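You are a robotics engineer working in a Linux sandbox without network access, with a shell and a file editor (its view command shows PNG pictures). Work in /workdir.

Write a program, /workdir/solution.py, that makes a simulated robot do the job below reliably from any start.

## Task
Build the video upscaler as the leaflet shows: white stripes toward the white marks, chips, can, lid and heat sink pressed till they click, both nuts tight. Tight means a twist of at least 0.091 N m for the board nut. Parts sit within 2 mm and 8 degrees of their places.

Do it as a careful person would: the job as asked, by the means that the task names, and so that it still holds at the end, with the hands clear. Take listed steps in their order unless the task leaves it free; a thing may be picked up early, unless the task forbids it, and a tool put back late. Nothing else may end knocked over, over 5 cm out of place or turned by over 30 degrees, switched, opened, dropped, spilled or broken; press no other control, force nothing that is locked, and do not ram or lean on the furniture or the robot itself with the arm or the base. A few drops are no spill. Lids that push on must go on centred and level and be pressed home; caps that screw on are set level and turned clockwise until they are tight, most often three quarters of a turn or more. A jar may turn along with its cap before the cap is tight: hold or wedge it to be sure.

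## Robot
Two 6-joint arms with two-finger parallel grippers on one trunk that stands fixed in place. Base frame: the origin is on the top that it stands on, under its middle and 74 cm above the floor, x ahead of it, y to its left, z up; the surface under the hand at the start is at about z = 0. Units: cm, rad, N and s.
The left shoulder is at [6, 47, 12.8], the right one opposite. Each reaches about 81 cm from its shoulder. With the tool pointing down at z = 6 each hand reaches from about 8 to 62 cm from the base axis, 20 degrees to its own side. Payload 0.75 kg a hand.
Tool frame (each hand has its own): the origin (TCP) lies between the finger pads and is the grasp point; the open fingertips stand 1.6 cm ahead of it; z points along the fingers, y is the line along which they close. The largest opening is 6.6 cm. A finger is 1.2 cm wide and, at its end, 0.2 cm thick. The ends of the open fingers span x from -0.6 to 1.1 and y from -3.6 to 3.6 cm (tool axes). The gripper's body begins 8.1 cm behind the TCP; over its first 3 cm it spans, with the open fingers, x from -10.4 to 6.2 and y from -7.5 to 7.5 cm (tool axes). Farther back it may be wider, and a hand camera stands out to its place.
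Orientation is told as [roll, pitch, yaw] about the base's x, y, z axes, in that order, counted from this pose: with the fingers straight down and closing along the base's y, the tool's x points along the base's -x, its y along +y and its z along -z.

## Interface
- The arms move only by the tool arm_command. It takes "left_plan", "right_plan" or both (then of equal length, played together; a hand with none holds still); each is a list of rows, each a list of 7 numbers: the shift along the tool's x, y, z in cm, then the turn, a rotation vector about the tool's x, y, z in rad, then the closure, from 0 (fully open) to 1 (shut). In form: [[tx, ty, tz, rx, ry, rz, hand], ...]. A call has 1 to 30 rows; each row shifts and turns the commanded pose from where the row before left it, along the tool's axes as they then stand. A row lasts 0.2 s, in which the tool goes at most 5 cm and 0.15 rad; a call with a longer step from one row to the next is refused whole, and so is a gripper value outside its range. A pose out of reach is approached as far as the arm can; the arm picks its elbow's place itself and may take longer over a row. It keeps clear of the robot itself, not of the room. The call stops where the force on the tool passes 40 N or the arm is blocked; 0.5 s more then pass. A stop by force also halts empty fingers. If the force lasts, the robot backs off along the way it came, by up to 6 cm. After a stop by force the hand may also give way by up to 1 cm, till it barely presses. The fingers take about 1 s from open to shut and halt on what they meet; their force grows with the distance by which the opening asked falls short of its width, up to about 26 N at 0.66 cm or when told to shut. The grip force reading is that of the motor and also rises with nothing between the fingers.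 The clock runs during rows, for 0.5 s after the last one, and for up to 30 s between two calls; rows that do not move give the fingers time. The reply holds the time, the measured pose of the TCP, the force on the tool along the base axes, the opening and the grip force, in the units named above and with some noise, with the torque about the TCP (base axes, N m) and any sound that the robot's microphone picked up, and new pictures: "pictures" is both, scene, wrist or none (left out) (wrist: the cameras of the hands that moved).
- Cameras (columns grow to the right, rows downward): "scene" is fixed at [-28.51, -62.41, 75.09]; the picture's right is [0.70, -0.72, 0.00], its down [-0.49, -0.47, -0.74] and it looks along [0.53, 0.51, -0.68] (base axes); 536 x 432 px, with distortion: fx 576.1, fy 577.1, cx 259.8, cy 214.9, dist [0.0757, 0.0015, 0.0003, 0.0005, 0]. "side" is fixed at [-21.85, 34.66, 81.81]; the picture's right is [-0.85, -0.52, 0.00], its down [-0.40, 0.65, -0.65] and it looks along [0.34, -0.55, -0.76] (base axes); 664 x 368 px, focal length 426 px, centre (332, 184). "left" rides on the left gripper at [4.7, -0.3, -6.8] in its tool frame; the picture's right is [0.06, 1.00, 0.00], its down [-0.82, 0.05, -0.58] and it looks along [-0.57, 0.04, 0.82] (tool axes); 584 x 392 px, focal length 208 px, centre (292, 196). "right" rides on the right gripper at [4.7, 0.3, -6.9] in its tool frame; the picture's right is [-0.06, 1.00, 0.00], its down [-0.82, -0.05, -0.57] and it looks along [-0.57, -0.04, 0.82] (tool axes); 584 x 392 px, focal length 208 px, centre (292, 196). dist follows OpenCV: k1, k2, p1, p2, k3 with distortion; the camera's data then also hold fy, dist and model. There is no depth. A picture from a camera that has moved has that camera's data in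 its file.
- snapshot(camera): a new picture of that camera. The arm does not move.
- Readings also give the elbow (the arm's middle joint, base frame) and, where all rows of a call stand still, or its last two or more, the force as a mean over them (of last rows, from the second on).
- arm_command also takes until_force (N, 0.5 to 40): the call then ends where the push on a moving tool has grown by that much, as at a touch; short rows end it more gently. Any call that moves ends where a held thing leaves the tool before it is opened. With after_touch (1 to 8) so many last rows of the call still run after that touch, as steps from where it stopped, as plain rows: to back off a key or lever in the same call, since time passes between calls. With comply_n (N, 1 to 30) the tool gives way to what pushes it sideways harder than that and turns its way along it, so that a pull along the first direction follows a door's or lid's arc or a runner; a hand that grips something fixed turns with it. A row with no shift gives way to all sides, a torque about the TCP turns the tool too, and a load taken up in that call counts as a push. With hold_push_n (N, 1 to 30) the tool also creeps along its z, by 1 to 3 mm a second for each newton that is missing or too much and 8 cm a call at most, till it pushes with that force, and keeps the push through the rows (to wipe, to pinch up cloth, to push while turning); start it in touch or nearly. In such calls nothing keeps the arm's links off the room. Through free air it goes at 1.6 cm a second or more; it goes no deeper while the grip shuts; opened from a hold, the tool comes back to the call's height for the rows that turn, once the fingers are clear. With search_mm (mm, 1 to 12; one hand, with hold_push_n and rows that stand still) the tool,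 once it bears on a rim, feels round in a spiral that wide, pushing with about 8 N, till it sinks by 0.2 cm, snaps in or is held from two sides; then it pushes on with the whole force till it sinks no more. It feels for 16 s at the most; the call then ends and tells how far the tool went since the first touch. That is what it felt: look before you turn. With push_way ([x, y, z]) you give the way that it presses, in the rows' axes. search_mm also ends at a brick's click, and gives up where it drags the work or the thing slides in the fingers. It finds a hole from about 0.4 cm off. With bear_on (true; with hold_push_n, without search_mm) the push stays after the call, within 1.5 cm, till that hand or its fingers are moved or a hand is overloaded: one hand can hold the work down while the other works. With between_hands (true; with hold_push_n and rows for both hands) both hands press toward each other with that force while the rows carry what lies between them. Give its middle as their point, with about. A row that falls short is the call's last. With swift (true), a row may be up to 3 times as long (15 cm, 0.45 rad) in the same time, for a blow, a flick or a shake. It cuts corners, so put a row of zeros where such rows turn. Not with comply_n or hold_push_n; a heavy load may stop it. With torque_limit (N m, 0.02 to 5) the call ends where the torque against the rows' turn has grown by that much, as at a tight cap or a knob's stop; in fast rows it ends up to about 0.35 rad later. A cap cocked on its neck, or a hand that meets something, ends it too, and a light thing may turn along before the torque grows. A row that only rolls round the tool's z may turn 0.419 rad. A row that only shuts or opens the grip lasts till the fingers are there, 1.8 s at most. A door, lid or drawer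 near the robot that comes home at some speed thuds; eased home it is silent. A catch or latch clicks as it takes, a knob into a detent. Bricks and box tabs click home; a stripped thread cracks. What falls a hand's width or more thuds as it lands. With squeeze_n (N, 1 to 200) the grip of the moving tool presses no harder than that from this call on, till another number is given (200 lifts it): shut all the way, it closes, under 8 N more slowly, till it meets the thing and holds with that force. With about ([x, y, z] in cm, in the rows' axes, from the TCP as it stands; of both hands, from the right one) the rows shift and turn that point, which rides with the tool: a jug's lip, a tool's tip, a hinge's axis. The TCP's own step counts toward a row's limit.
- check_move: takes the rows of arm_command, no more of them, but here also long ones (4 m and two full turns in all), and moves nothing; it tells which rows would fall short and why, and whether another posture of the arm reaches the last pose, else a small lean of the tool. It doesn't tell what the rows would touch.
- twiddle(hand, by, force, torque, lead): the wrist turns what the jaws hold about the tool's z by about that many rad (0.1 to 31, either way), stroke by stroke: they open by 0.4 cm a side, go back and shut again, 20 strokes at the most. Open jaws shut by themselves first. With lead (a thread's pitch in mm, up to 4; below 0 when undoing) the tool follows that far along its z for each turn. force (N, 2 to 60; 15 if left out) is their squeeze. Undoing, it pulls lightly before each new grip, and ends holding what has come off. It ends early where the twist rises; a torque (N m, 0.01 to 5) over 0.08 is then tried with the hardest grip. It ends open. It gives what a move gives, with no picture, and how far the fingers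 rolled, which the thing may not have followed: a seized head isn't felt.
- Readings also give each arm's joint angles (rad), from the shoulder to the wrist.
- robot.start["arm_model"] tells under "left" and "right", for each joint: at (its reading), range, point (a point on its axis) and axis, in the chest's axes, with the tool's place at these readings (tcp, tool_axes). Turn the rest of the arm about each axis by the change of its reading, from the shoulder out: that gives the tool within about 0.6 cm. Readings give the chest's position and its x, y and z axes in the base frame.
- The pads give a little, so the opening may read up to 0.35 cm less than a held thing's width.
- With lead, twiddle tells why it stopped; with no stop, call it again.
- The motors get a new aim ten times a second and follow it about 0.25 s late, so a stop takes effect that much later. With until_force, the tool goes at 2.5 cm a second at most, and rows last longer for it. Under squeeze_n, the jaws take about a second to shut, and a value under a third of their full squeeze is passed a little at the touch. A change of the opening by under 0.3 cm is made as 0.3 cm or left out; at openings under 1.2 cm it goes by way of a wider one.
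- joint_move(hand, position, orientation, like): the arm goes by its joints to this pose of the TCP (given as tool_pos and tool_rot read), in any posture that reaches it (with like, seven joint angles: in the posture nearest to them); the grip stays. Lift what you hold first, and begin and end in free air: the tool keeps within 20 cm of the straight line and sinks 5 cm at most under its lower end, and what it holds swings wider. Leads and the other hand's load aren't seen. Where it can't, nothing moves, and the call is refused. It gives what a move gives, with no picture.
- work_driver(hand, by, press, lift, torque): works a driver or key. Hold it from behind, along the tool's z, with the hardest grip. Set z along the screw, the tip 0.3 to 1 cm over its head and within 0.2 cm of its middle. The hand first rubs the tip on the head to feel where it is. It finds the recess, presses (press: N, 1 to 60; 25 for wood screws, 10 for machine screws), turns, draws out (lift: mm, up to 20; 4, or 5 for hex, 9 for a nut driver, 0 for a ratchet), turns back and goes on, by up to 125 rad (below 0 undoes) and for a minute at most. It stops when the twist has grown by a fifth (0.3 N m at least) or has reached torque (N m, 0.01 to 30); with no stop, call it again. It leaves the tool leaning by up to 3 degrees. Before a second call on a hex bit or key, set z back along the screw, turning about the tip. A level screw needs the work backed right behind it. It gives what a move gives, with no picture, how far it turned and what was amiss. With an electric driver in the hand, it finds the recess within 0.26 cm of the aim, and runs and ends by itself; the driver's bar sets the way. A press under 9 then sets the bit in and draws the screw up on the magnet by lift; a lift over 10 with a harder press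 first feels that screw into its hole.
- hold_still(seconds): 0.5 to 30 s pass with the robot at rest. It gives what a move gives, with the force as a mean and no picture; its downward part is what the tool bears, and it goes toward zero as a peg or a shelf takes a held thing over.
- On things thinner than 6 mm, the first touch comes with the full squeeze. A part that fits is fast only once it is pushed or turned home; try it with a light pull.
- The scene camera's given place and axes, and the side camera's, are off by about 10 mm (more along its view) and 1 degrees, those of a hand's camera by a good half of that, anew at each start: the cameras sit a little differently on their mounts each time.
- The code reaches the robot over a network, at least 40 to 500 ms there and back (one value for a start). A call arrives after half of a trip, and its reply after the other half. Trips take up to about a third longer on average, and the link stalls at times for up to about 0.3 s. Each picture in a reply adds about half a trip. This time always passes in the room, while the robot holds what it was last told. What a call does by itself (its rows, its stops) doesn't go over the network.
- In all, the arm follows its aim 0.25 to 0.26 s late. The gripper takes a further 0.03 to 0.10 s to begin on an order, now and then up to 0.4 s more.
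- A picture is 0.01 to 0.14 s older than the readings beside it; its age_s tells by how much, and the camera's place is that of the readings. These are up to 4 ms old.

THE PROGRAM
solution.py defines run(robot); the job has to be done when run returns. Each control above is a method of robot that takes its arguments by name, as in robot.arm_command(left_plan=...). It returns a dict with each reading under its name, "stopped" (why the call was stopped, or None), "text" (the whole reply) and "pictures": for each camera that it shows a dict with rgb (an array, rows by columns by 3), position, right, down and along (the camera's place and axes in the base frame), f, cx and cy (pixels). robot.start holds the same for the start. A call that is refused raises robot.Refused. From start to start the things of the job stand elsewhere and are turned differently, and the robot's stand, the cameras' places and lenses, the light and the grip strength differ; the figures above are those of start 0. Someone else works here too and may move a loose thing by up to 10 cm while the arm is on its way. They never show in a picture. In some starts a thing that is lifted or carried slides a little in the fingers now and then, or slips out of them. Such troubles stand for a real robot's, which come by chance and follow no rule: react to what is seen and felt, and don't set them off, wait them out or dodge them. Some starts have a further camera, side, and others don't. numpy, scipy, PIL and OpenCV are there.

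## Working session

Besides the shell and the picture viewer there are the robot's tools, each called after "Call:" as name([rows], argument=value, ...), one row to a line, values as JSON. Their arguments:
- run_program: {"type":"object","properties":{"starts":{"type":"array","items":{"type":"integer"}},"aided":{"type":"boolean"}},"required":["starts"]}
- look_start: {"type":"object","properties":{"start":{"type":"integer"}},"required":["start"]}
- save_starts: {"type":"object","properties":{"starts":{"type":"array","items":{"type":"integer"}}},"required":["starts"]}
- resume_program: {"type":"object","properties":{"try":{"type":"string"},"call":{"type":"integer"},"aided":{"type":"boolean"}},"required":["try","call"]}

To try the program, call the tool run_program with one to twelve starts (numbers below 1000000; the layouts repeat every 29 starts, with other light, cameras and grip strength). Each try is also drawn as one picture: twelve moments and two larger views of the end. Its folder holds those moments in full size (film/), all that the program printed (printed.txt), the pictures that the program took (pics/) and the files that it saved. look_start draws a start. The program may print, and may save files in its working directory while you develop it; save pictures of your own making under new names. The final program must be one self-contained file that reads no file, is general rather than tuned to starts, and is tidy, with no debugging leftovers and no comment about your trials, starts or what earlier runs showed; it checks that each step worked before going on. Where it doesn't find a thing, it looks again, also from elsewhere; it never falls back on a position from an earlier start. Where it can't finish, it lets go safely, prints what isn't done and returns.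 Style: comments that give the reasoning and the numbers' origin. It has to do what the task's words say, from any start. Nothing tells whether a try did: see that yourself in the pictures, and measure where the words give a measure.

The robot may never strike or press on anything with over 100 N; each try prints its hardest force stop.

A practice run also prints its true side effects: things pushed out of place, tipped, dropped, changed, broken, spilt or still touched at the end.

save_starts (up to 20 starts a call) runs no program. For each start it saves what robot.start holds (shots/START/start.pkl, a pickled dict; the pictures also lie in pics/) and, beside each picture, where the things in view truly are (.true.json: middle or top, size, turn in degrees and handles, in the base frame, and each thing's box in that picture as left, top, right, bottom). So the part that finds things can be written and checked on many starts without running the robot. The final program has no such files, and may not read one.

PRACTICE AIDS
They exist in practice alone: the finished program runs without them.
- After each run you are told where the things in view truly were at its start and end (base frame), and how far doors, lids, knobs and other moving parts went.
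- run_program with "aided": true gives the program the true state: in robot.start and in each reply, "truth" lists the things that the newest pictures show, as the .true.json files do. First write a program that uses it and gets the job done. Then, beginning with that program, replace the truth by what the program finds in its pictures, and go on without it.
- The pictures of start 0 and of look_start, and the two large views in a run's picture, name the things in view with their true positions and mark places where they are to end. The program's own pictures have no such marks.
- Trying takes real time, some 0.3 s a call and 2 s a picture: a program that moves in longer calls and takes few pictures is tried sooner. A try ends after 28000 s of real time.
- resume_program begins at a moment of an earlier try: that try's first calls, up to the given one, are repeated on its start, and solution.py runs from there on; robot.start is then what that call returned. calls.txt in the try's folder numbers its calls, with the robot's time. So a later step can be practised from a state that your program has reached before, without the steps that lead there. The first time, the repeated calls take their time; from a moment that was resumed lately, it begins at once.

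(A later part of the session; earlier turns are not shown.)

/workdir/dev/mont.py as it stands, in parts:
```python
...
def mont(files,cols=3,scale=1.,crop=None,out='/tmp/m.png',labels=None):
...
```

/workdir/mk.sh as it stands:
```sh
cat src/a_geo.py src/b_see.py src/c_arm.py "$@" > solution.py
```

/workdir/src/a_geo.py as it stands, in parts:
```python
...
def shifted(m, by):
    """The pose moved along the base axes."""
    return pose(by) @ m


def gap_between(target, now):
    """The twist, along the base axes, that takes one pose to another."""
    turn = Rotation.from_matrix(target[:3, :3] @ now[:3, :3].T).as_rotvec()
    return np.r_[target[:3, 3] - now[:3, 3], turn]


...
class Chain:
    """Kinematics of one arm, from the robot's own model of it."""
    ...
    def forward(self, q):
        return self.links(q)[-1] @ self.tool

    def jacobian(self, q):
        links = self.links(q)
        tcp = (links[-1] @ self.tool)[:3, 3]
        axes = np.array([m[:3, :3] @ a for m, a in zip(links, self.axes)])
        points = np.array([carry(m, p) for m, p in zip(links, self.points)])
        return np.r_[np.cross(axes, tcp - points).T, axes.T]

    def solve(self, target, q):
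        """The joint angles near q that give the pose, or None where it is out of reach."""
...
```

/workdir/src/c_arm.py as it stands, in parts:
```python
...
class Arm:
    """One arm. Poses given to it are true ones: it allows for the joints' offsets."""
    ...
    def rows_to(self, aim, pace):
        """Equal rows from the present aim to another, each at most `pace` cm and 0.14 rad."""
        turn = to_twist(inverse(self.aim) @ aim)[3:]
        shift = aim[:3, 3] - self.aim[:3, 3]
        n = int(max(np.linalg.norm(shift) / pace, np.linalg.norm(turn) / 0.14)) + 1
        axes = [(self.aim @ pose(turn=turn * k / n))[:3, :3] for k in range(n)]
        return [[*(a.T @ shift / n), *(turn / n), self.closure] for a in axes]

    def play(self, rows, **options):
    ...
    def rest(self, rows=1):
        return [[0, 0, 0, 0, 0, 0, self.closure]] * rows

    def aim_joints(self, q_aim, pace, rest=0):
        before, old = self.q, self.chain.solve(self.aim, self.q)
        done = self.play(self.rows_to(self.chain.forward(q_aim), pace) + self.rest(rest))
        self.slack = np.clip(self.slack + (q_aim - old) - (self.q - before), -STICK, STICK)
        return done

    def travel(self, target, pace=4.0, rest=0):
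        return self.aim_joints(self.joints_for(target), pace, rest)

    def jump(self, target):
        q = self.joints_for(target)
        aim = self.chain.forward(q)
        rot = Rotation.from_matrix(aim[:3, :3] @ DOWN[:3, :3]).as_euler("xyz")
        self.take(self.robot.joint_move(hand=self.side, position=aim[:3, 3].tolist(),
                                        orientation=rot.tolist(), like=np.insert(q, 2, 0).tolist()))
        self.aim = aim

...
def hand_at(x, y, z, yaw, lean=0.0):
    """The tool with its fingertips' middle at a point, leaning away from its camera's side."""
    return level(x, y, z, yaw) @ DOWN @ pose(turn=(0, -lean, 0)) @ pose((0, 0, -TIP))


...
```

Call:
run_program(starts=[3,0], aided=true)

```text
start 3: the program ran to its end; ended at 112 s after 107 calls; force stops 0; side effects: none; picture: runs/009_start3/film.png
truly, at the start (base frame, cm): upscaler board middle [18.8, 2.0, 1.7], turned -87.0 degrees; output board middle [12.8, -31.6, 1.1], turned -89.0 degrees; long scaler chip middle [21.6, -20.2, 1.2], turned -89.0 degrees; frame store chip middle [17.0, -19.3, 1.2], turned -89.0 degrees; frame store chip middle [12.4, -19.4, 1.2], turned -89.0 degrees; clock can middle [8.0, -19.2, 1.3], turned -89.0 degrees; shield lid middle [8.9, -25.2, 0.8], turned -89.0 degrees; heat sink middle [14.5, -25.1, 1.5], turned -89.0 degrees; board nut middle [21.9, -27.2, 1.0], turned -89.0 degrees; board nut middle [22.0, -32.4, 1.0], turned -89.0 degrees; chip tray middle [15.1, -25.3, 0.7], turned -89.0 degrees; leaflet middle [41.7, -1.9, 13.3], turned -91.0 degrees
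truly, at the end (base frame, cm): upscaler board middle [18.8, 2.0, 1.7], turned -87.0 degrees; output board middle [12.8, -31.6, 1.1], turned -89.0 degrees; long scaler chip middle [21.6, -20.2, 1.2], turned -89.0 degrees; frame store chip middle [17.0, -19.3, 1.2], turned -89.0 degrees; frame store chip middle [12.4, -19.4, 1.2], turned -89.0 degrees; clock can middle [8.0, -19.2, 1.3], turned -89.0 degrees; shield lid middle [8.9, -25.2, 0.8], turned -89.0 degrees; heat sink middle [14.5, -25.1, 1.5], turned -89.0 degrees; board nut middle [21.9, -27.2, 1.0], turned -89.0 degrees; board nut middle [22.0, -32.4, 1.0], turned -89.0 degrees; chip tray middle [15.1, -25.3, 0.7], turned -89.0 degrees; leaflet middle [41.7, -1.9, 13.3], turned -91.0 degrees
jump 4.7 [ 0.01   0.45   0.71   0.019 -0.002 -0.003]
48 [17.986  3.15   1.287  0.033  0.014 -1.462]
50 50 0.13 [-0.     0.001  0.002  0.009  0.017  0.024] [ 0.009  0.226 -0.346  0.012 -0.017  0.018] [17.932  2.28   1.4    0.     0.    -1.512]
48 48 0.13 [-0.     0.003 -0.001  0.003  0.018  0.023] [-0.383 -0.046 -0.559  0.012 -0.013  0.025] [18.376  1.923  1.4    0.     0.    -1.514]
54 54 0.14 [-0.     0.001  0.004  0.003  0.013  0.026] [-0.547  0.042 -0.551  0.013 -0.011  0.032] [18.499  1.987  1.4    0.     0.    -1.521]
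33 33 0.17 [ 0.     0.002 -0.     0.003  0.016  0.026] [-0.488 -0.029 -0.49   0.012 -0.01   0.032] [18.447  2.024  1.4    0.     0.    -1.52 ]
44 44 0.17 [ 0.     0.002 -0.     0.003  0.016  0.025] [-0.469 -0.024 -0.489  0.012 -0.011  0.03 ] [18.423  2.028  1.4    0.     0.    -1.519]
58 58 0.17 [ 0.     0.003 -0.001  0.004  0.017  0.025] [-0.466 -0.013 -0.505  0.012 -0.011  0.03 ] [18.41   2.029  1.4    0.     0.    -1.519]
[('upscaler board', {'name': 'upscaler board', 'centre': [18.8, 2.0, 1.7], 'size': [19.6, 13.6, 3.3], 'yaw': -87.0, 'tilt': 0, 'foot_top_z': [0.0, 3.3]})]
(18, 2, 5)  (7 -1 -10) (-15 17 26) (5 17 25) (-6 9 -12) (14 -15 -12) (-23 -15 -12) (7 -4 -2) (-9 10 -1) [ 5.  8. -3.]
(18.1, 2.1, 5)  (1 9 9) (-26 0 -1) (4 -21 -3) (-10 4 -8) (17 19 1) (-8 7 0) (3 -8 1) (-11 6 -1) [3. 6. 2.]
(17.9, 2.1, 4.7)  (7 -18 -26) (-20 2 12) (2 2 14) (-12 11 -4) (12 -2 1) (-9 -5 3) (15 4 -2) (-11 -14 -1) [-8.  7. -5.]
(18, 2, 4.4)  (14 -16 -18) (-24 12 15) (5 4 4) (-4 16 -1) (9 -8 3) (-14 8 4) (-6 -6 7) (-14 -3 0) [-2.  8.  0.]
(18, 2, 4.1)  (6 -9 -14) (-19 1 -4) (14 11 4) (-11 0 8) (12 8 2) (-10 -1 0) (20 15 3) (-2 8 4) [ 3.  4. -7.]
(18, 2.05, 4.1)  (6 13 7) (-13 -1 5) (6 -13 -26) (-24 -21 -18) (10 -11 0) (-15 13 0) (10 -5 -2) (-11 9 5) [ 5.  6. -2.]
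(18, 2.0, 4.3)  (5 26 21) (-16 7 8) (16 -4 4) (-21 -7 -19) (3 0 -21) (-5 5 8) (8 -7 7) (-5 4 0) [ 3.  7. -5.]
(15, -20, 5)  (-1 6 3) (-18 19 18) (18 -6 -28) (-7 7 4) (10 0 6) (-16 1 -21) (9 -6 6) (-10 -6 -22) [-7.  6. -6.]
(15.1, -20, 4)  (10 -24 -11) (-14 4 2) (12 6 3) (-8 17 4) (1 -12 -21) (-23 4 5) (1 2 -11) (-12 0 8) [  2.   5. -11.]
(15, -20.1, 3.7)  (-4 -16 -26) (-14 5 10) (18 19 19) (-7 12 -10) (9 -4 0) (-11 -5 2) (11 -15 -24) (-14 -16 -4) [-9.  7. -6.]
(15, -20.1, 3.5)  (6 -10 -1) (12 -10 -15) (-14 5 11) (9 11 -8) (-6 10 12) (11 -6 -11) (-8 -5 3) (6 -5 -11) [-6. -5.  6.]

start 0: the program ran to its end; ended at 132 s after 109 calls; force stops 0; side effects: none; picture: runs/009_start0/film.png
truly, at the start (base frame, cm): upscaler board middle [17.9, 5.4, 1.7], turned -117.0 degrees; output board middle [7.8, -30.8, 1.1], turned -103.0 degrees; long scaler chip middle [19.2, -22.0, 1.2], turned -103.0 degrees; frame store chip middle [15.0, -20.0, 1.2], turned -103.0 degrees; frame store chip middle [10.5, -18.9, 1.2], turned -103.0 degrees; clock can middle [6.3, -17.7, 1.3], turned -103.0 degrees; shield lid middle [5.6, -23.7, 0.8], turned -103.0 degrees; heat sink middle [11.1, -25.0, 1.5], turned -103.0 degrees; board nut middle [17.8, -28.9, 1.0], turned -103.0 degrees; board nut middle [16.6, -33.9, 1.0], turned -103.0 degrees; leaflet middle [40.8, -3.0, 13.3], turned -91.0 degrees; chip tray middle [11.6, -25.4, 0.7], turned -103.0 degrees
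truly, at the end (base frame, cm): upscaler board middle [17.9, 5.4, 1.7], turned -117.0 degrees; output board middle [7.8, -30.8, 1.1], turned -103.0 degrees; long scaler chip middle [19.2, -22.0, 1.2], turned -103.0 degrees; frame store chip middle [15.0, -20.0, 1.2], turned -103.0 degrees; frame store chip middle [10.5, -18.9, 1.2], turned -103.0 degrees; clock can middle [6.3, -17.7, 1.3], turned -103.0 degrees; shield lid middle [5.6, -23.7, 0.8], turned -103.0 degrees; heat sink middle [11.1, -25.0, 1.5], turned -103.0 degrees; board nut middle [17.8, -28.9, 1.0], turned -103.0 degrees; board nut middle [16.6, -33.9, 1.0], turned -103.0 degrees; chip tray middle [11.6, -25.4, 0.7], turned -103.0 degrees; leaflet middle [40.8, -3.0, 13.3], turned -91.0 degrees
jump 9.3 [ 0.06   0.41   0.73   0.021 -0.002 -0.   ]
50 [18.467  4.554  0.548 -0.077  0.006 -2.084]
30 30 0.14 [ 0.     0.011 -0.024 -0.027 -0.013 -0.016] [-0.014  0.174 -0.25  -0.013 -0.01  -0.027] [19.788  5.813  1.4   -0.    -0.    -2.049]
5 44 0.13 [ 0.     0.011 -0.008 -0.039 -0.044 -0.014] [ 0.291 -0.019 -1.095  0.001  0.003 -0.019] [19.594  5.225  1.4   -0.    -0.    -2.048]
51 51 0.14 [-0.     0.011 -0.011 -0.039 -0.042 -0.012] [ 0.355 -0.049 -1.012  0.001  0.003 -0.017] [19.52   5.275  1.4   -0.    -0.    -2.051]
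34 34 0.15 [ 0.     0.012 -0.011 -0.039 -0.041 -0.012] [ 0.332 -0.046 -1.049 -0.     0.004 -0.017] [19.541  5.245  1.4   -0.    -0.    -2.051]
38 38 0.17 [-0.     0.009 -0.006 -0.038 -0.042 -0.01 ] [ 0.253 -0.062 -1.066 -0.002  0.002 -0.015] [19.595  5.162  1.4   -0.    -0.    -2.056]
50 50 0.16 [-0.     0.01  -0.006 -0.038 -0.043 -0.01 ] [ 0.235 -0.057 -1.082 -0.002  0.002 -0.014] [19.627  5.154  1.4   -0.    -0.    -2.056]
[('upscaler board', {'name': 'upscaler board', 'centre': [17.9, 5.4, 1.7], 'size': [19.6, 13.6, 3.3], 'yaw': -117.0, 'tilt': 0, 'foot_top_z': [0.0, 3.3]})]
(18, 2, 5)  (16 -2 2) (-24 10 -2) (4 0 3) (-11 4 -6) (12 -2 -8) (-8 -4 -8) (5 -4 -1) (-19 3 5) [-0.  8. -3.]
(18.1, 2.1, 5)  (19 7 15) (-13 6 2) (17 -4 1) (-15 -3 -8) (5 -11 -8) (-6 12 2) (9 -6 14) (-14 5 9) [2. 7. 4.]
(17.9, 2.1, 4.7)  (5 -6 5) (-8 8 9) (14 0 5) (-18 4 0) (15 -15 -1) (-10 1 -11) (8 -9 -8) (-15 14 5) [ 6.  3. -0.]
(18, 2, 4.4)  (9 -8 -4) (-21 8 -2) (3 2 7) (-13 7 7) (14 2 8) (-23 2 -17) (14 -15 -15) (-8 17 35) [15.  1. -3.]
(18, 2, 4.1)  (3 0 15) (-2 -3 7) (10 -13 -11) (-3 5 -10) (15 -12 4) (-13 0 8) (19 -4 5) (-6 9 -5) [ 2.  3. -3.]
(18, 2.05, 4.1)  (21 7 -10) (-9 2 3) (13 -8 8) (-13 1 -4) (17 0 -8) (-5 0 3) (17 -10 1) (-11 -5 3) [-1.  5. -4.]
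(18, 2.0, 4.3)  (11 8 11) (-15 -5 -10) (21 -7 -15) (-5 6 6) (6 -1 4) (-11 -10 -4) (16 -10 -3) (-9 8 2) [ 3.  3. -2.]
(15, -20, 5)  (8 6 15) (-13 15 8) (10 0 12) (-8 -7 -25) (5 -6 7) (-8 -9 -15) (14 9 14) (-16 -4 -24) [-8.  6. -3.]
(15.1, -20, 4)  (14 -4 2) (-10 -5 -15) (17 14 21) (-9 10 -5) (10 1 10) (-14 -3 -3) (11 6 3) (-1 19 24) [7. 1. 3.]
(15, -20.1, 3.7)  (8 -24 -25) (-12 0 15) (13 1 -11) (-8 6 16) (10 -5 -15) (-6 7 9) (9 -4 -19) (-15 4 6) [ 5.  3. -1.]
(15, -20.1, 3.5)  (2 2 3) (-15 -13 -14) (17 9 12) (-8 28 14) (19 -1 -8) (-14 -1 10) (11 -17 -19) (-7 5 6) [ 4.  3. -7.]
```

```bash
cd /workdir; cat > dev/plot.py <<'E'
import numpy as np,cv2
def plot(series,size=(520,300),title='',lines=True,xl=None,yl=None):
    W,H=size;im=np.full((H,W,3),255,np.uint8)
    X=np.concatenate([np.ravel(s[0]) for s in series]);Y=np.concatenate([np.ravel(s[1]) for s in series])
    x0,x1=xl or (X.min(),X.max());y0,y1=yl or (Y.min(),Y.max());x1+=1e-9;y1+=1e-9
    f=lambda x,y:(int(40+(x-x0)/(x1-x0)*(W-50)),int(H-20-(y-y0)/(y1-y0)*(H-40)))
    def ticks(a,b):
        st=10**np.floor(np.log10((b-a)/4));st*=[k for k in (1,2,5,10) if (b-a)/st/k<=9][0];return np.arange(np.ceil(a/st),b/st)*st
    for t in ticks(x0,x1): cv2.line(im,f(t,y0),f(t,y1),(225,)*3 if t else (150,)*3);cv2.putText(im,f'{t:g}',(f(t,y0)[0]-8,H-5),0,.35,(0,0,0))
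    for t in ticks(y0,y1): cv2.line(im,f(x0,t),f(x1,t),(225,)*3 if t else (150,)*3);cv2.putText(im,f'{t:g}',(0,f(x0,t)[1]+3),0,.35,(0,0,0))
    C=[(220,0,0),(0,130,0),(0,0,220),(200,120,0),(160,0,160),(0,150,150)]
    for k,(x,y) in enumerate(series):
        P=[f(a,b) for a,b in zip(x,y)]
        for p in P: cv2.circle(im,p,2,C[k%6],-1)
        if lines:
            for p,q in zip(P,P[1:]): cv2.line(im,p,q,C[k%6],1,cv2.LINE_AA)
    cv2.putText(im,title,(45,13),0,.45,(0,0,0));return im
E
cat > /tmp/a.py <<'E'
import sys;sys.path.insert(0,'dev')
from plot import *;from mont import mont;import pickle
O=[]
for j in range(6):
    S=[];S2=[]
    for f in ('009_start3','009_start0'):
        out=pickle.load(open(f'runs/{f}/log.pkl','rb'))[0][:56]
        g,q0,a0,q1,a1=[np.array([o[k][j] for o in out])*1000 for k in range(1,6)]
        S.append((a1-q0,q1-q0));S2.append((q1-q0,a1-q1))
    O+=[plot(S,title=f'j{j+1} moved vs aim-q0',lines=False)]
mont(O,3,labels=['']*6)
E
python /tmp/a.py
```

```text
(no output)
```

View /tmp/m.png

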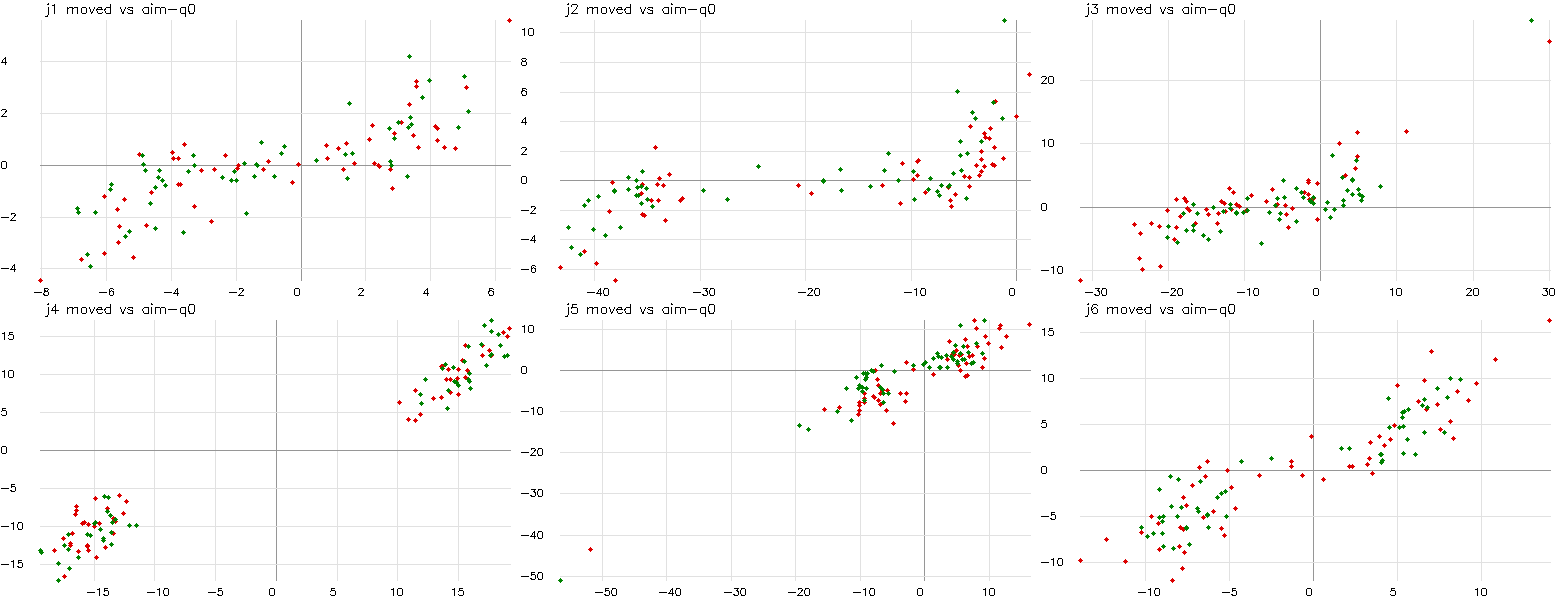

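```bash
cd /workdir; cat > dev/e6.py <<'E'
import pickle
def run(robot):
    arm=Arm(robot,'right');out=[]
    arm.travel(hand_at(18,-25,18,np.pi/2));arm.jump(hand_at(18,2,8,np.pi/2))
    a=arm.chain.solve(arm.aim,arm.q)
    for j,st in enumerate([.0007,.002,.0015,.001,.001,.001]):
        for d in [1]*10+[-1]*(34 if j==1 else 22)+[1]*(24 if j==1 else 12):
            a=a+np.eye(6)[j]*st*d;arm.aim_joints(a,1)
            out.append((j,a,arm.q,arm.force,arm.reply['right_moment']))
    pickle.dump(out,open('log.pkl','wb'))
E
sh mk.sh dev/e6.py
```

```text
(no output)
```

Call:
run_program(starts=[3], aided=true)

```text
start 3: the program ran to its end; ended at 257 s after 290 calls; force stops 0; side effects: none; picture: runs/010_start3/film.png
truly, at the start (base frame, cm): upscaler board middle [18.8, 2.0, 1.7], turned -87.0 degrees; output board middle [12.8, -31.6, 1.1], turned -89.0 degrees; long scaler chip middle [21.6, -20.2, 1.2], turned -89.0 degrees; frame store chip middle [17.0, -19.3, 1.2], turned -89.0 degrees; frame store chip middle [12.4, -19.4, 1.2], turned -89.0 degrees; clock can middle [8.0, -19.2, 1.3], turned -89.0 degrees; shield lid middle [8.9, -25.2, 0.8], turned -89.0 degrees; heat sink middle [14.5, -25.1, 1.5], turned -89.0 degrees; board nut middle [21.9, -27.2, 1.0], turned -89.0 degrees; board nut middle [22.0, -32.4, 1.0], turned -89.0 degrees; chip tray middle [15.1, -25.3, 0.7], turned -89.0 degrees; leaflet middle [41.7, -1.9, 13.3], turned -91.0 degrees
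truly, at the end (base frame, cm): upscaler board middle [18.8, 2.0, 1.7], turned -87.0 degrees; output board middle [12.8, -31.6, 1.1], turned -89.0 degrees; long scaler chip middle [21.6, -20.2, 1.2], turned -89.0 degrees; frame store chip middle [17.0, -19.3, 1.2], turned -89.0 degrees; frame store chip middle [12.4, -19.4, 1.2], turned -89.0 degrees; clock can middle [8.0, -19.2, 1.3], turned -89.0 degrees; shield lid middle [8.9, -25.2, 0.8], turned -89.0 degrees; heat sink middle [14.5, -25.1, 1.5], turned -89.0 degrees; board nut middle [21.9, -27.2, 1.0], turned -89.0 degrees; board nut middle [22.0, -32.4, 1.0], turned -89.0 degrees; leaflet middle [41.7, -1.9, 13.3], turned -91.0 degrees; chip tray middle [15.1, -25.3, 0.7], turned -89.0 degrees
```

```bash
cd /workdir; cat > /tmp/a.py <<'E'
import sys;sys.path.insert(0,'dev')
from plot import *;from mont import mont;import pickle
out=pickle.load(open('runs/010_start3/log.pkl','rb'))
J=np.array([o[0] for o in out]);A=np.array([o[1] for o in out])*1000;Q=np.array([o[2] for o in out])*1000
O=[plot([(np.arange(len(J)),A[:,j]-A[0,j]),(np.arange(len(J)),Q[:,j]-A[0,j])],(800,330),f'j{j+1}') for j in range(6)]
mont(O,2,labels=['']*6)
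E
python /tmp/a.py
```

```text
(no output)
```

View /tmp/m.png

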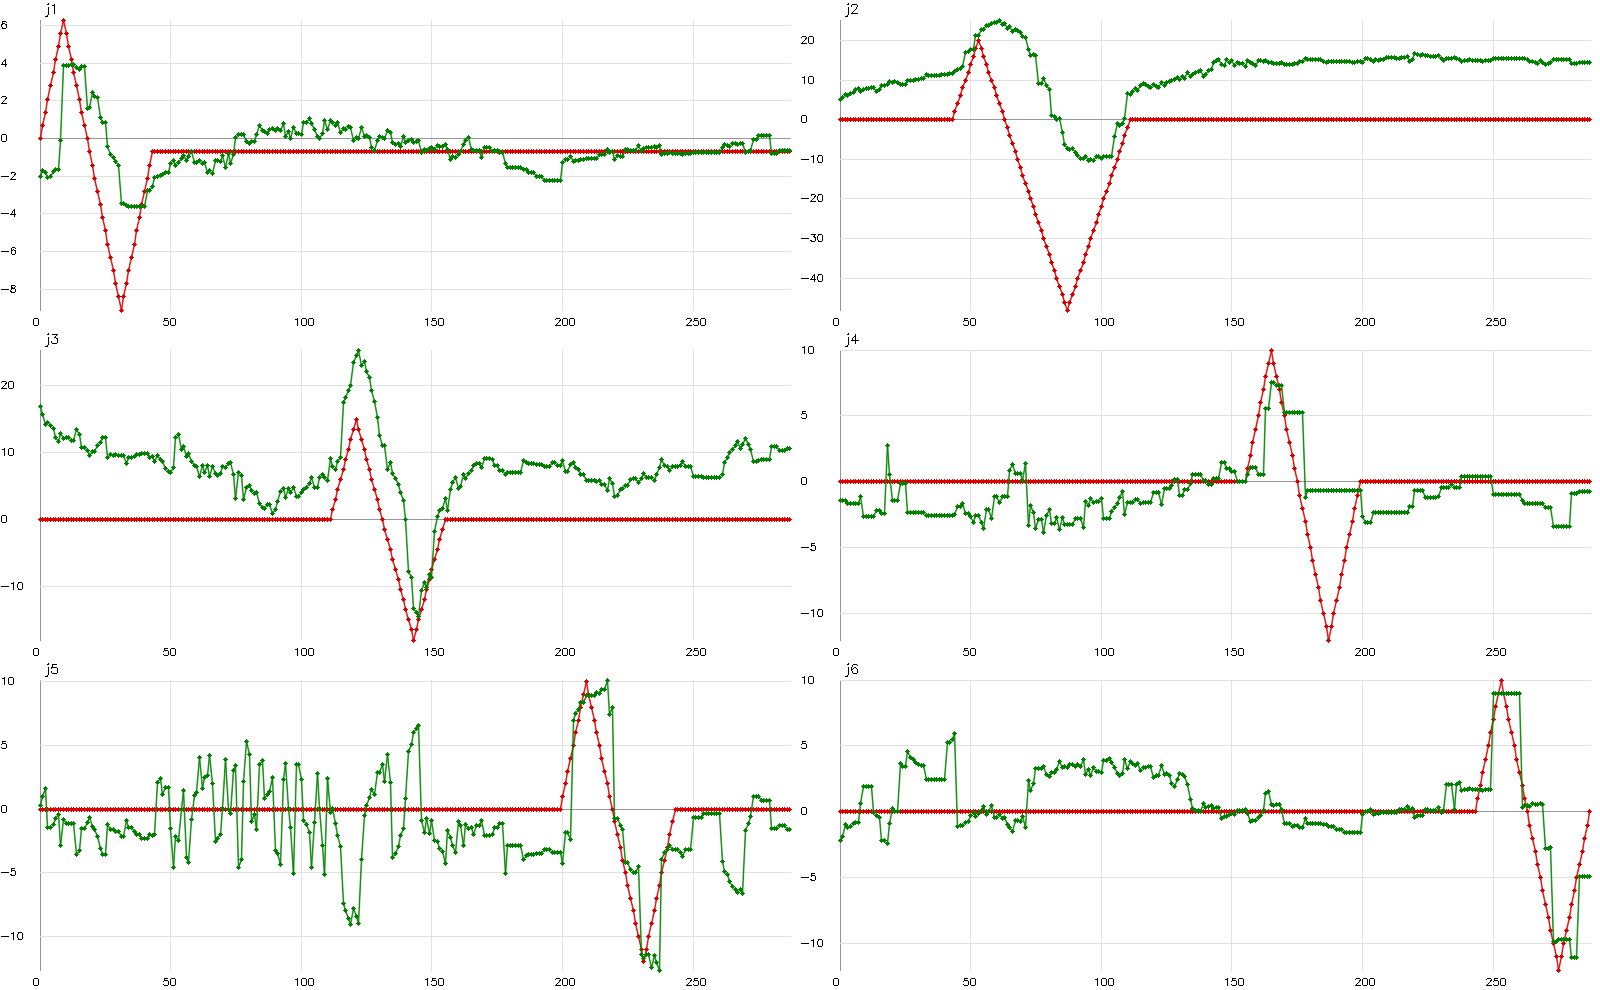

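```bash
cd /workdir; cat > /tmp/a.py <<'E'
import sys;sys.path.insert(0,'dev')
from plot import *;from mont import mont;import pickle
exec(open('src/a_geo.py').read())
C=Chain(pickle.load(open('shots/3/start.pkl','rb')),'right')
out=pickle.load(open('runs/010_start3/log.pkl','rb'))
A0=C.forward(out[0][1])
A=np.array([gap_between(C.forward(o[1]),A0) for o in out])*[10,10,10,1000,1000,1000];Q=np.array([gap_between(C.forward(o[2]),A0) for o in out])*[10,10,10,1000,1000,1000]
n=np.arange(len(A))
O=[plot([(n,A[:,j]),(n,Q[:,j])],(800,330),'x y z rx ry rz'.split()[j]) for j in range(6)]
mont(O,2,labels=['']*6)
E
python /tmp/a.py; sed -n 30,34p runs/010_start3/calls.txt | cut -c1-300
```

```text
30 29.5 s arm_command
31 30.4 s arm_command
32 31.2 s arm_command
33 32.1 s arm_command
34 33.0 s arm_command
```

View /tmp/m.png

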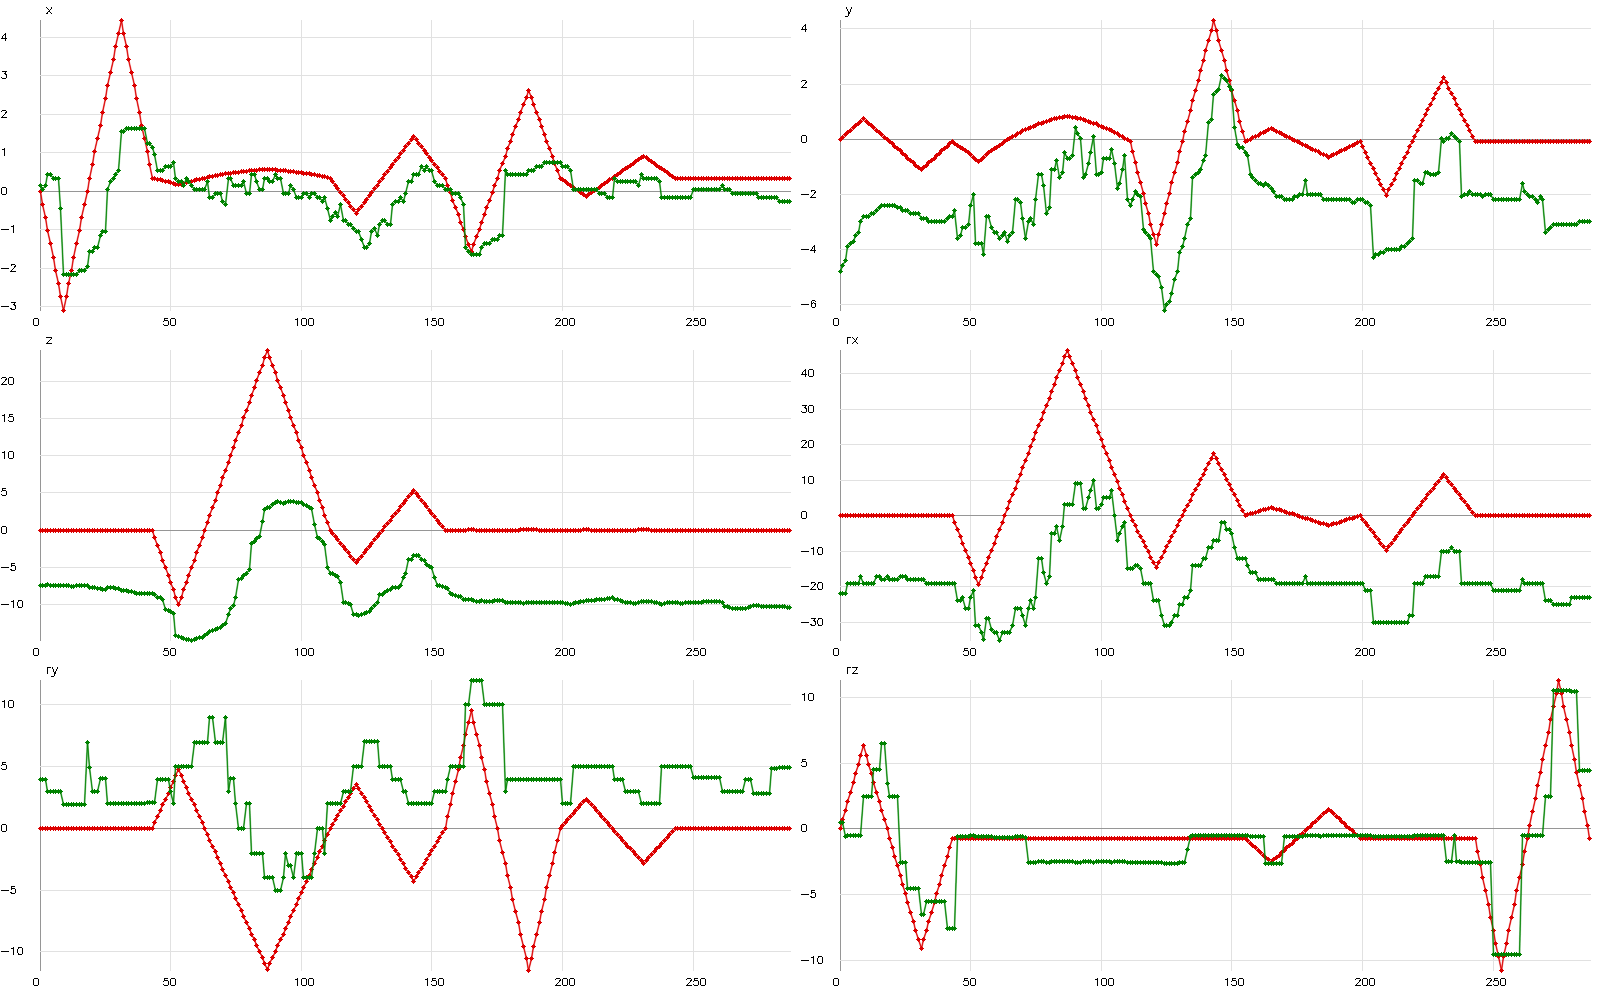

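```bash
cd /workdir; cat > /tmp/a.py <<'E'
import sys;sys.path.insert(0,'dev')
from plot import *;from mont import mont;import pickle
exec(open('src/a_geo.py').read())
C=Chain(pickle.load(open('shots/3/start.pkl','rb')),'right')
out=pickle.load(open('runs/010_start3/log.pkl','rb'))
J=np.array([o[0] for o in out]);A=np.array([o[1] for o in out])*1000;Q=np.array([o[2] for o in out])*1000
tau=np.array([C.jacobian(o[2]).T@np.r_[o[3]/100,o[4]] for o in out])
O=[]
for j in range(6):
    m=J==j;n=np.arange(m.sum());lag=(A-Q)[m,j];k=np.polyfit(lag,tau[m,j],1)
    print(j,k)
    O.append(plot([(n,A[m,j]-A[0,j]),(n,Q[m,j]-A[0,j]),(n,Q[m,j]-A[0,j]+(tau[m,j]-k[1])/k[0])],(800,330),f'j{j+1}'))
mont(O,2,labels=['']*6)
E
python /tmp/a.py
```

```text
0 [-0.02260223 -0.02676786]
1 [-0.03018994 -0.52564073]
2 [-0.19047036 -1.08316258]
3 [-0.00467671 -0.00508503]
4 [-0.08436915 -0.0498977 ]
5 [-0.00146902  0.00225485]
```

View /tmp/m.png

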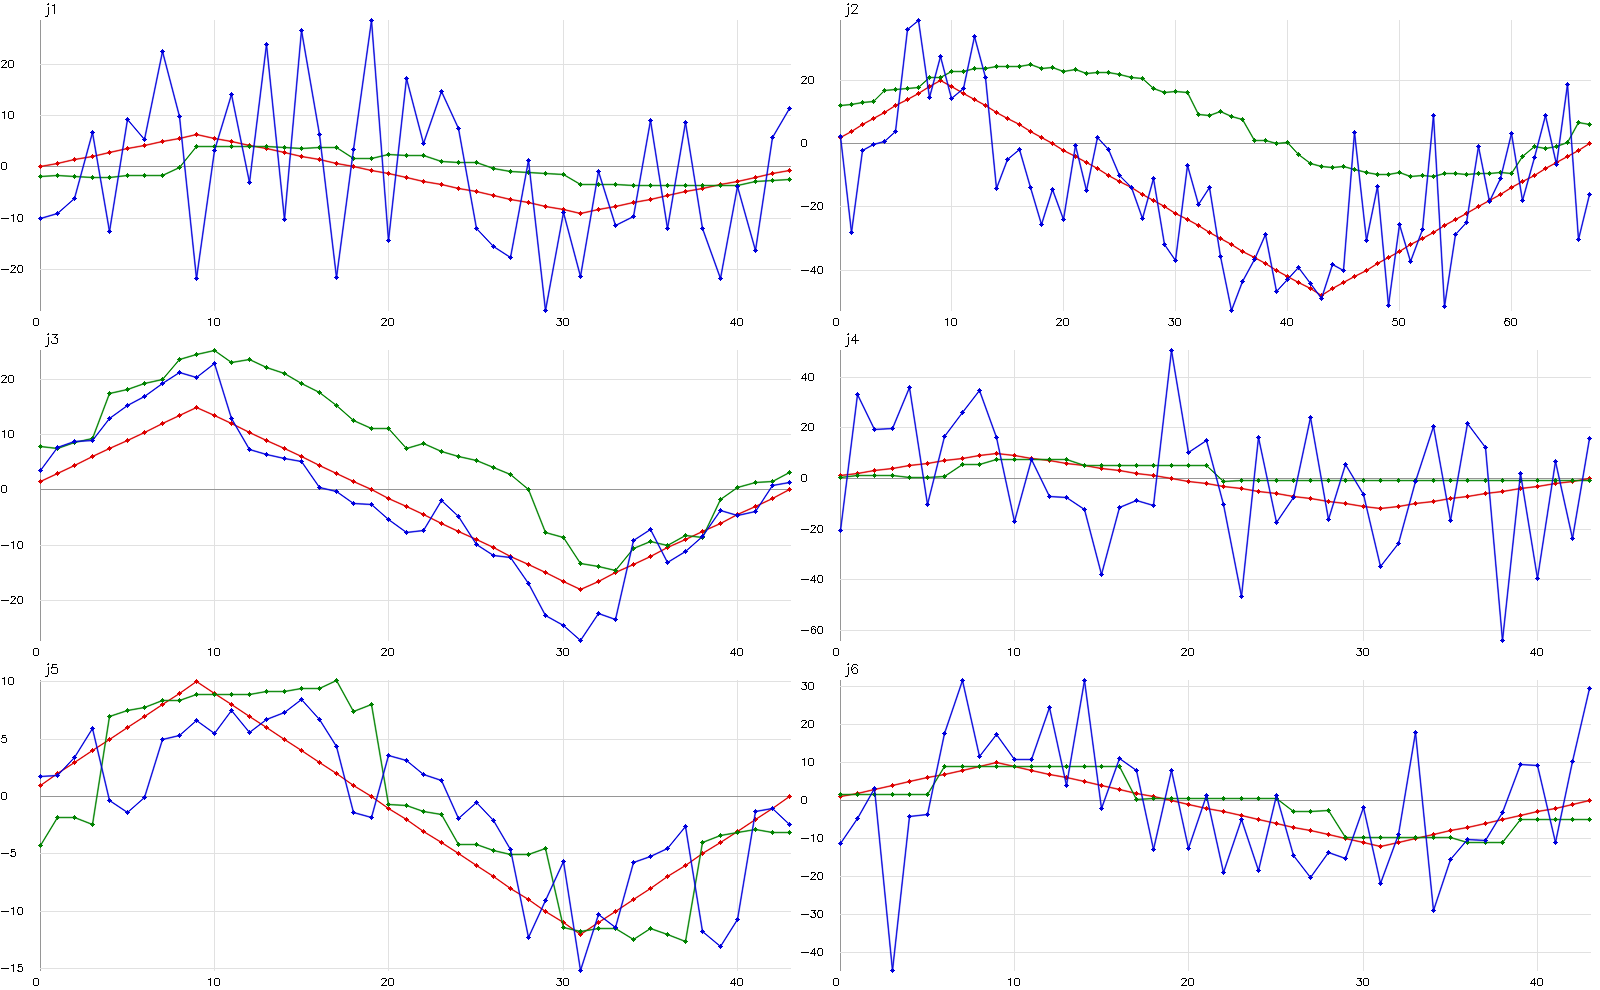

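```bash
cd /workdir; cat > dev/e6.py <<'E'
import pickle
def run(robot):
    arm=Arm(robot,'right');out=[]
    arm.travel(hand_at(18,-25,18,np.pi/2));arm.jump(hand_at(18,2,10,np.pi/2));arm.travel(hand_at(18,2,7,np.pi/2))
    t=np.array([.971,-.238,0]);r=np.array([.238,.971,0]);z=np.array([0,0,1.])
    for j,(v,seq) in enumerate([(t*.02,[1]*20+[-1]*35+[1]*25),(r*.03,[1]*20+[-1]*35+[1]*25),(z*.04,[-1]*50)]):
        for d in seq:
            arm.play(arm.rows_to(shifted(arm.aim,v*d),1))
            out.append((j,arm.aim,arm.q,arm.reply))
    arm.play(arm.rest(1),pictures='wrist');print(arm.reply['text']);print({k:v for k,v in arm.reply['pictures']['right'].items() if k!='rgb'})
    print(robot.check_move(right_plan=[[0,0,1,0,0,0,0],[-30,0,0,0,0,0,0]]))
    pickle.dump(out,open('log.pkl','wb'))
E
sh mk.sh dev/e6.py
```

```text
(no output)
```

Call:
run_program(starts=[3], aided=true)

```text
start 3: the program ran to its end; ended at 190 s after 215 calls; force stops 0; side effects: none; picture: runs/011_start3/film.png
truly, at the start (base frame, cm): upscaler board middle [18.8, 2.0, 1.7], turned -87.0 degrees; output board middle [12.8, -31.6, 1.1], turned -89.0 degrees; long scaler chip middle [21.6, -20.2, 1.2], turned -89.0 degrees; frame store chip middle [17.0, -19.3, 1.2], turned -89.0 degrees; frame store chip middle [12.4, -19.4, 1.2], turned -89.0 degrees; clock can middle [8.0, -19.2, 1.3], turned -89.0 degrees; shield lid middle [8.9, -25.2, 0.8], turned -89.0 degrees; heat sink middle [14.5, -25.1, 1.5], turned -89.0 degrees; board nut middle [21.9, -27.2, 1.0], turned -89.0 degrees; board nut middle [22.0, -32.4, 1.0], turned -89.0 degrees; chip tray middle [15.1, -25.3, 0.7], turned -89.0 degrees; leaflet middle [41.7, -1.9, 13.3], turned -91.0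 degrees
truly, at the end (base frame, cm): upscaler board middle [18.8, 2.0, 1.7], turned -87.0 degrees; output board middle [12.8, -31.6, 1.1], turned -89.0 degrees; long scaler chip middle [21.6, -20.2, 1.2], turned -89.0 degrees; frame store chip middle [17.0, -19.3, 1.2], turned -89.0 degrees; frame store chip middle [12.4, -19.4, 1.2], turned -89.0 degrees; clock can middle [8.0, -19.2, 1.3], turned -89.0 degrees; shield lid middle [8.9, -25.2, 0.8], turned -89.0 degrees; heat sink middle [14.5, -25.1, 1.5], turned -89.0 degrees; board nut middle [21.9, -27.2, 1.0], turned -89.0 degrees; board nut middle [22.0, -32.4, 1.0], turned -89.0 degrees; leaflet middle [41.7, -1.9, 13.3], turned -91.0 degrees; chip tray middle [15.1, -25.3, 0.7], turned -89.0 degrees
ent: [-0.09, 0.03, 0.04]
right_finger_gap: 6.59
right_finger_force: 0.0
right_joint angles: [1.328, 0.606, 0.0, 1.232, -0.003, 1.316, -0.241]
right_elbow: [11.3, -25.71, 34.1]
right joints allow a turn about the tool's z of: [3.316, -2.793]
chest position: [0.0, 0.01, 12.79]
chest axes: [[1.0, 0.0, 0.0], [0.0, 1.0, 0.0], [0.0, 0.0, 1.0]]
{'position': array([17.99, -2.55, 13.16]), 'right': array([-0.9983,  0.0587, -0.002 ]), 'down': array([0.0472, 0.8225, 0.5666]), 'along': array([ 0.0349,  0.5656, -0.8239]), 'f': 207.8, 'cx': 292.0, 'cy': 196.0, 'age_s': 0.024}
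{'stopped': None, 'text': 'right hand would fall short: row 2 (row 2: the arm is stretched; short by 21.4 cm and 0.0 rad; no clear posture reaches the last pose from here)', 'right hand would fall short': 'row 2 (row 2: the arm is stretched; short by 21.4 cm and 0.0 rad; no clear posture reaches the last pose from here)', 'truth': [{'name': 'upscaler board', 'centre': [18.8, 2.0, 1.7], 'size': [19.6, 13.6, 3.3], 'yaw': -87.0, 'tilt': 0, 'foot_top_z': [0.0, 3.3]}, {'name': 'output board', 'centre': [12.8, -31.6, 1.1], 'size': [3.8, 10.6, 1.5], 'yaw': -89.0, 'tilt': 0, 'foot_top_z': [0.4, 1.9]}, {'name': 'long scaler chip', 'centre': [21.6, -20.2, 1.2], 'size': [5.2, 1.6, 0.7], 'yaw': -89.0, 'tilt': 0, 'foot_top_z': [0.9, 1.5]}, {'name': 'frame store chip', 'centre': [17.0, -19.3, 1.2], 'size': [3.2, 1.6, 0.7], 'yaw': -89.0, 'tilt': 0, 'foot_top_z': [0.9, 1.5]}, {'name': 'frame store chip', 'centre': [12.4, -19.4, 1.2], 'size': [3.2, 1.6, 0.7], 'yaw': -89.0, 'tilt': 0, 'foot_top_z': [0.9, 1.5]}, {'name': 'clock can', 'centre': [8.0, -19.2, 1.3], 'size': [2.0, 1.3, 0.9], 'yaw': -89.0, 'tilt': 0, 'foot_top_z': [0.9, 1.7]}, {'name': 'shield lid', 'centre': [8.9, -25.2, 0.8], 'size': [3.6, 3.0, 0.8], 'yaw': -89.0, 'tilt': 0, 'foot_top_z': [0.4, 1.2]}, {'name': 'heat sink', 'centre': [14.5, -25.1, 1.5], 'size': [2.4, 1.3, 2.2], 'yaw': -89.0, 'tilt': 0, 'foot_top_z': [0.4, 2.6]}, {'name': 'board nut', 'centre': [21.9, -27.2, 1.0], 'size': [1.5, 1.5, 1.2], 'yaw': -89.0, 'tilt': 0, 'foot_top_z': [0.4, 1.6]}, {'name': 'board nut', 'centre': [22.0, -32.4, 1.0], 'size': [1.5, 1.5, 1.2], 'yaw': -89.0, 'tilt': 0, 'foot_top_z': [0.4, 1.6]}, {'name': 'leaflet', 'centre': [41.7, -1.9, 13.3], 'size': [42.0, 19.3, 26.5], 'yaw': -91.0, 'tilt': 0, 'foot_top_z': [0.0, 26.5]}, {'name': 'chip tray',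 'centre': [15.1, -25.3, 0.7], 'size': [22.2, 21.2, 1.3], 'yaw': -89.0, 'tilt': 0, 'foot_top_z': [0.0, 1.3]}], 'pictures': {}}
```

```bash
cd /workdir; cat > /tmp/a.py <<'E'
import sys;sys.path.insert(0,'dev')
from plot import *;from mont import mont;import pickle
exec(open('src/a_geo.py').read())
C=Chain(pickle.load(open('shots/3/start.pkl','rb')),'right')
out=pickle.load(open('runs/011_start3/log.pkl','rb'))
A0=out[0][1];R=np.kron(np.eye(2),np.array([[.971,-.238,0],[.238,.971,0],[0,0,1]]).T)
A=np.array([gap_between(o[1],A0) for o in out])@R*[10,10,10,1000,1000,1000];Q=np.array([gap_between(C.forward(o[2]),A0) for o in out])@R*[10,10,10,1000,1000,1000]
n=np.arange(len(A))
O=[plot([(n,A[:,j]),(n,Q[:,j]-(Q[0,j] if j==2 else 0))],(800,330),'t r z'.split()[j]) for j in range(3)]
O.append(plot([(n,Q[:,j]) for j in (3,4,5)],(800,330),'rot'))
A=np.array([C.solve(o[1],o[2]) for o in out])*1000;Q=np.array([np.array(o[3]['right_joint angles'])[Chain.JOINTS] for o in out])*1000
O.append(plot([(n,X[:,j]-A[0,j]) for j in (0,3,5) for X in (A,Q)],(800,330),'j1 j4 j6'))
O.append(plot([(n,X[:,j]-A[0,j]) for j in (1,2,4) for X in (A,Q)],(800,330),'j2 j3 j5'))
mont(O,2,labels=['']*6)
E
python /tmp/a.py
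```

```text
(no output)
```

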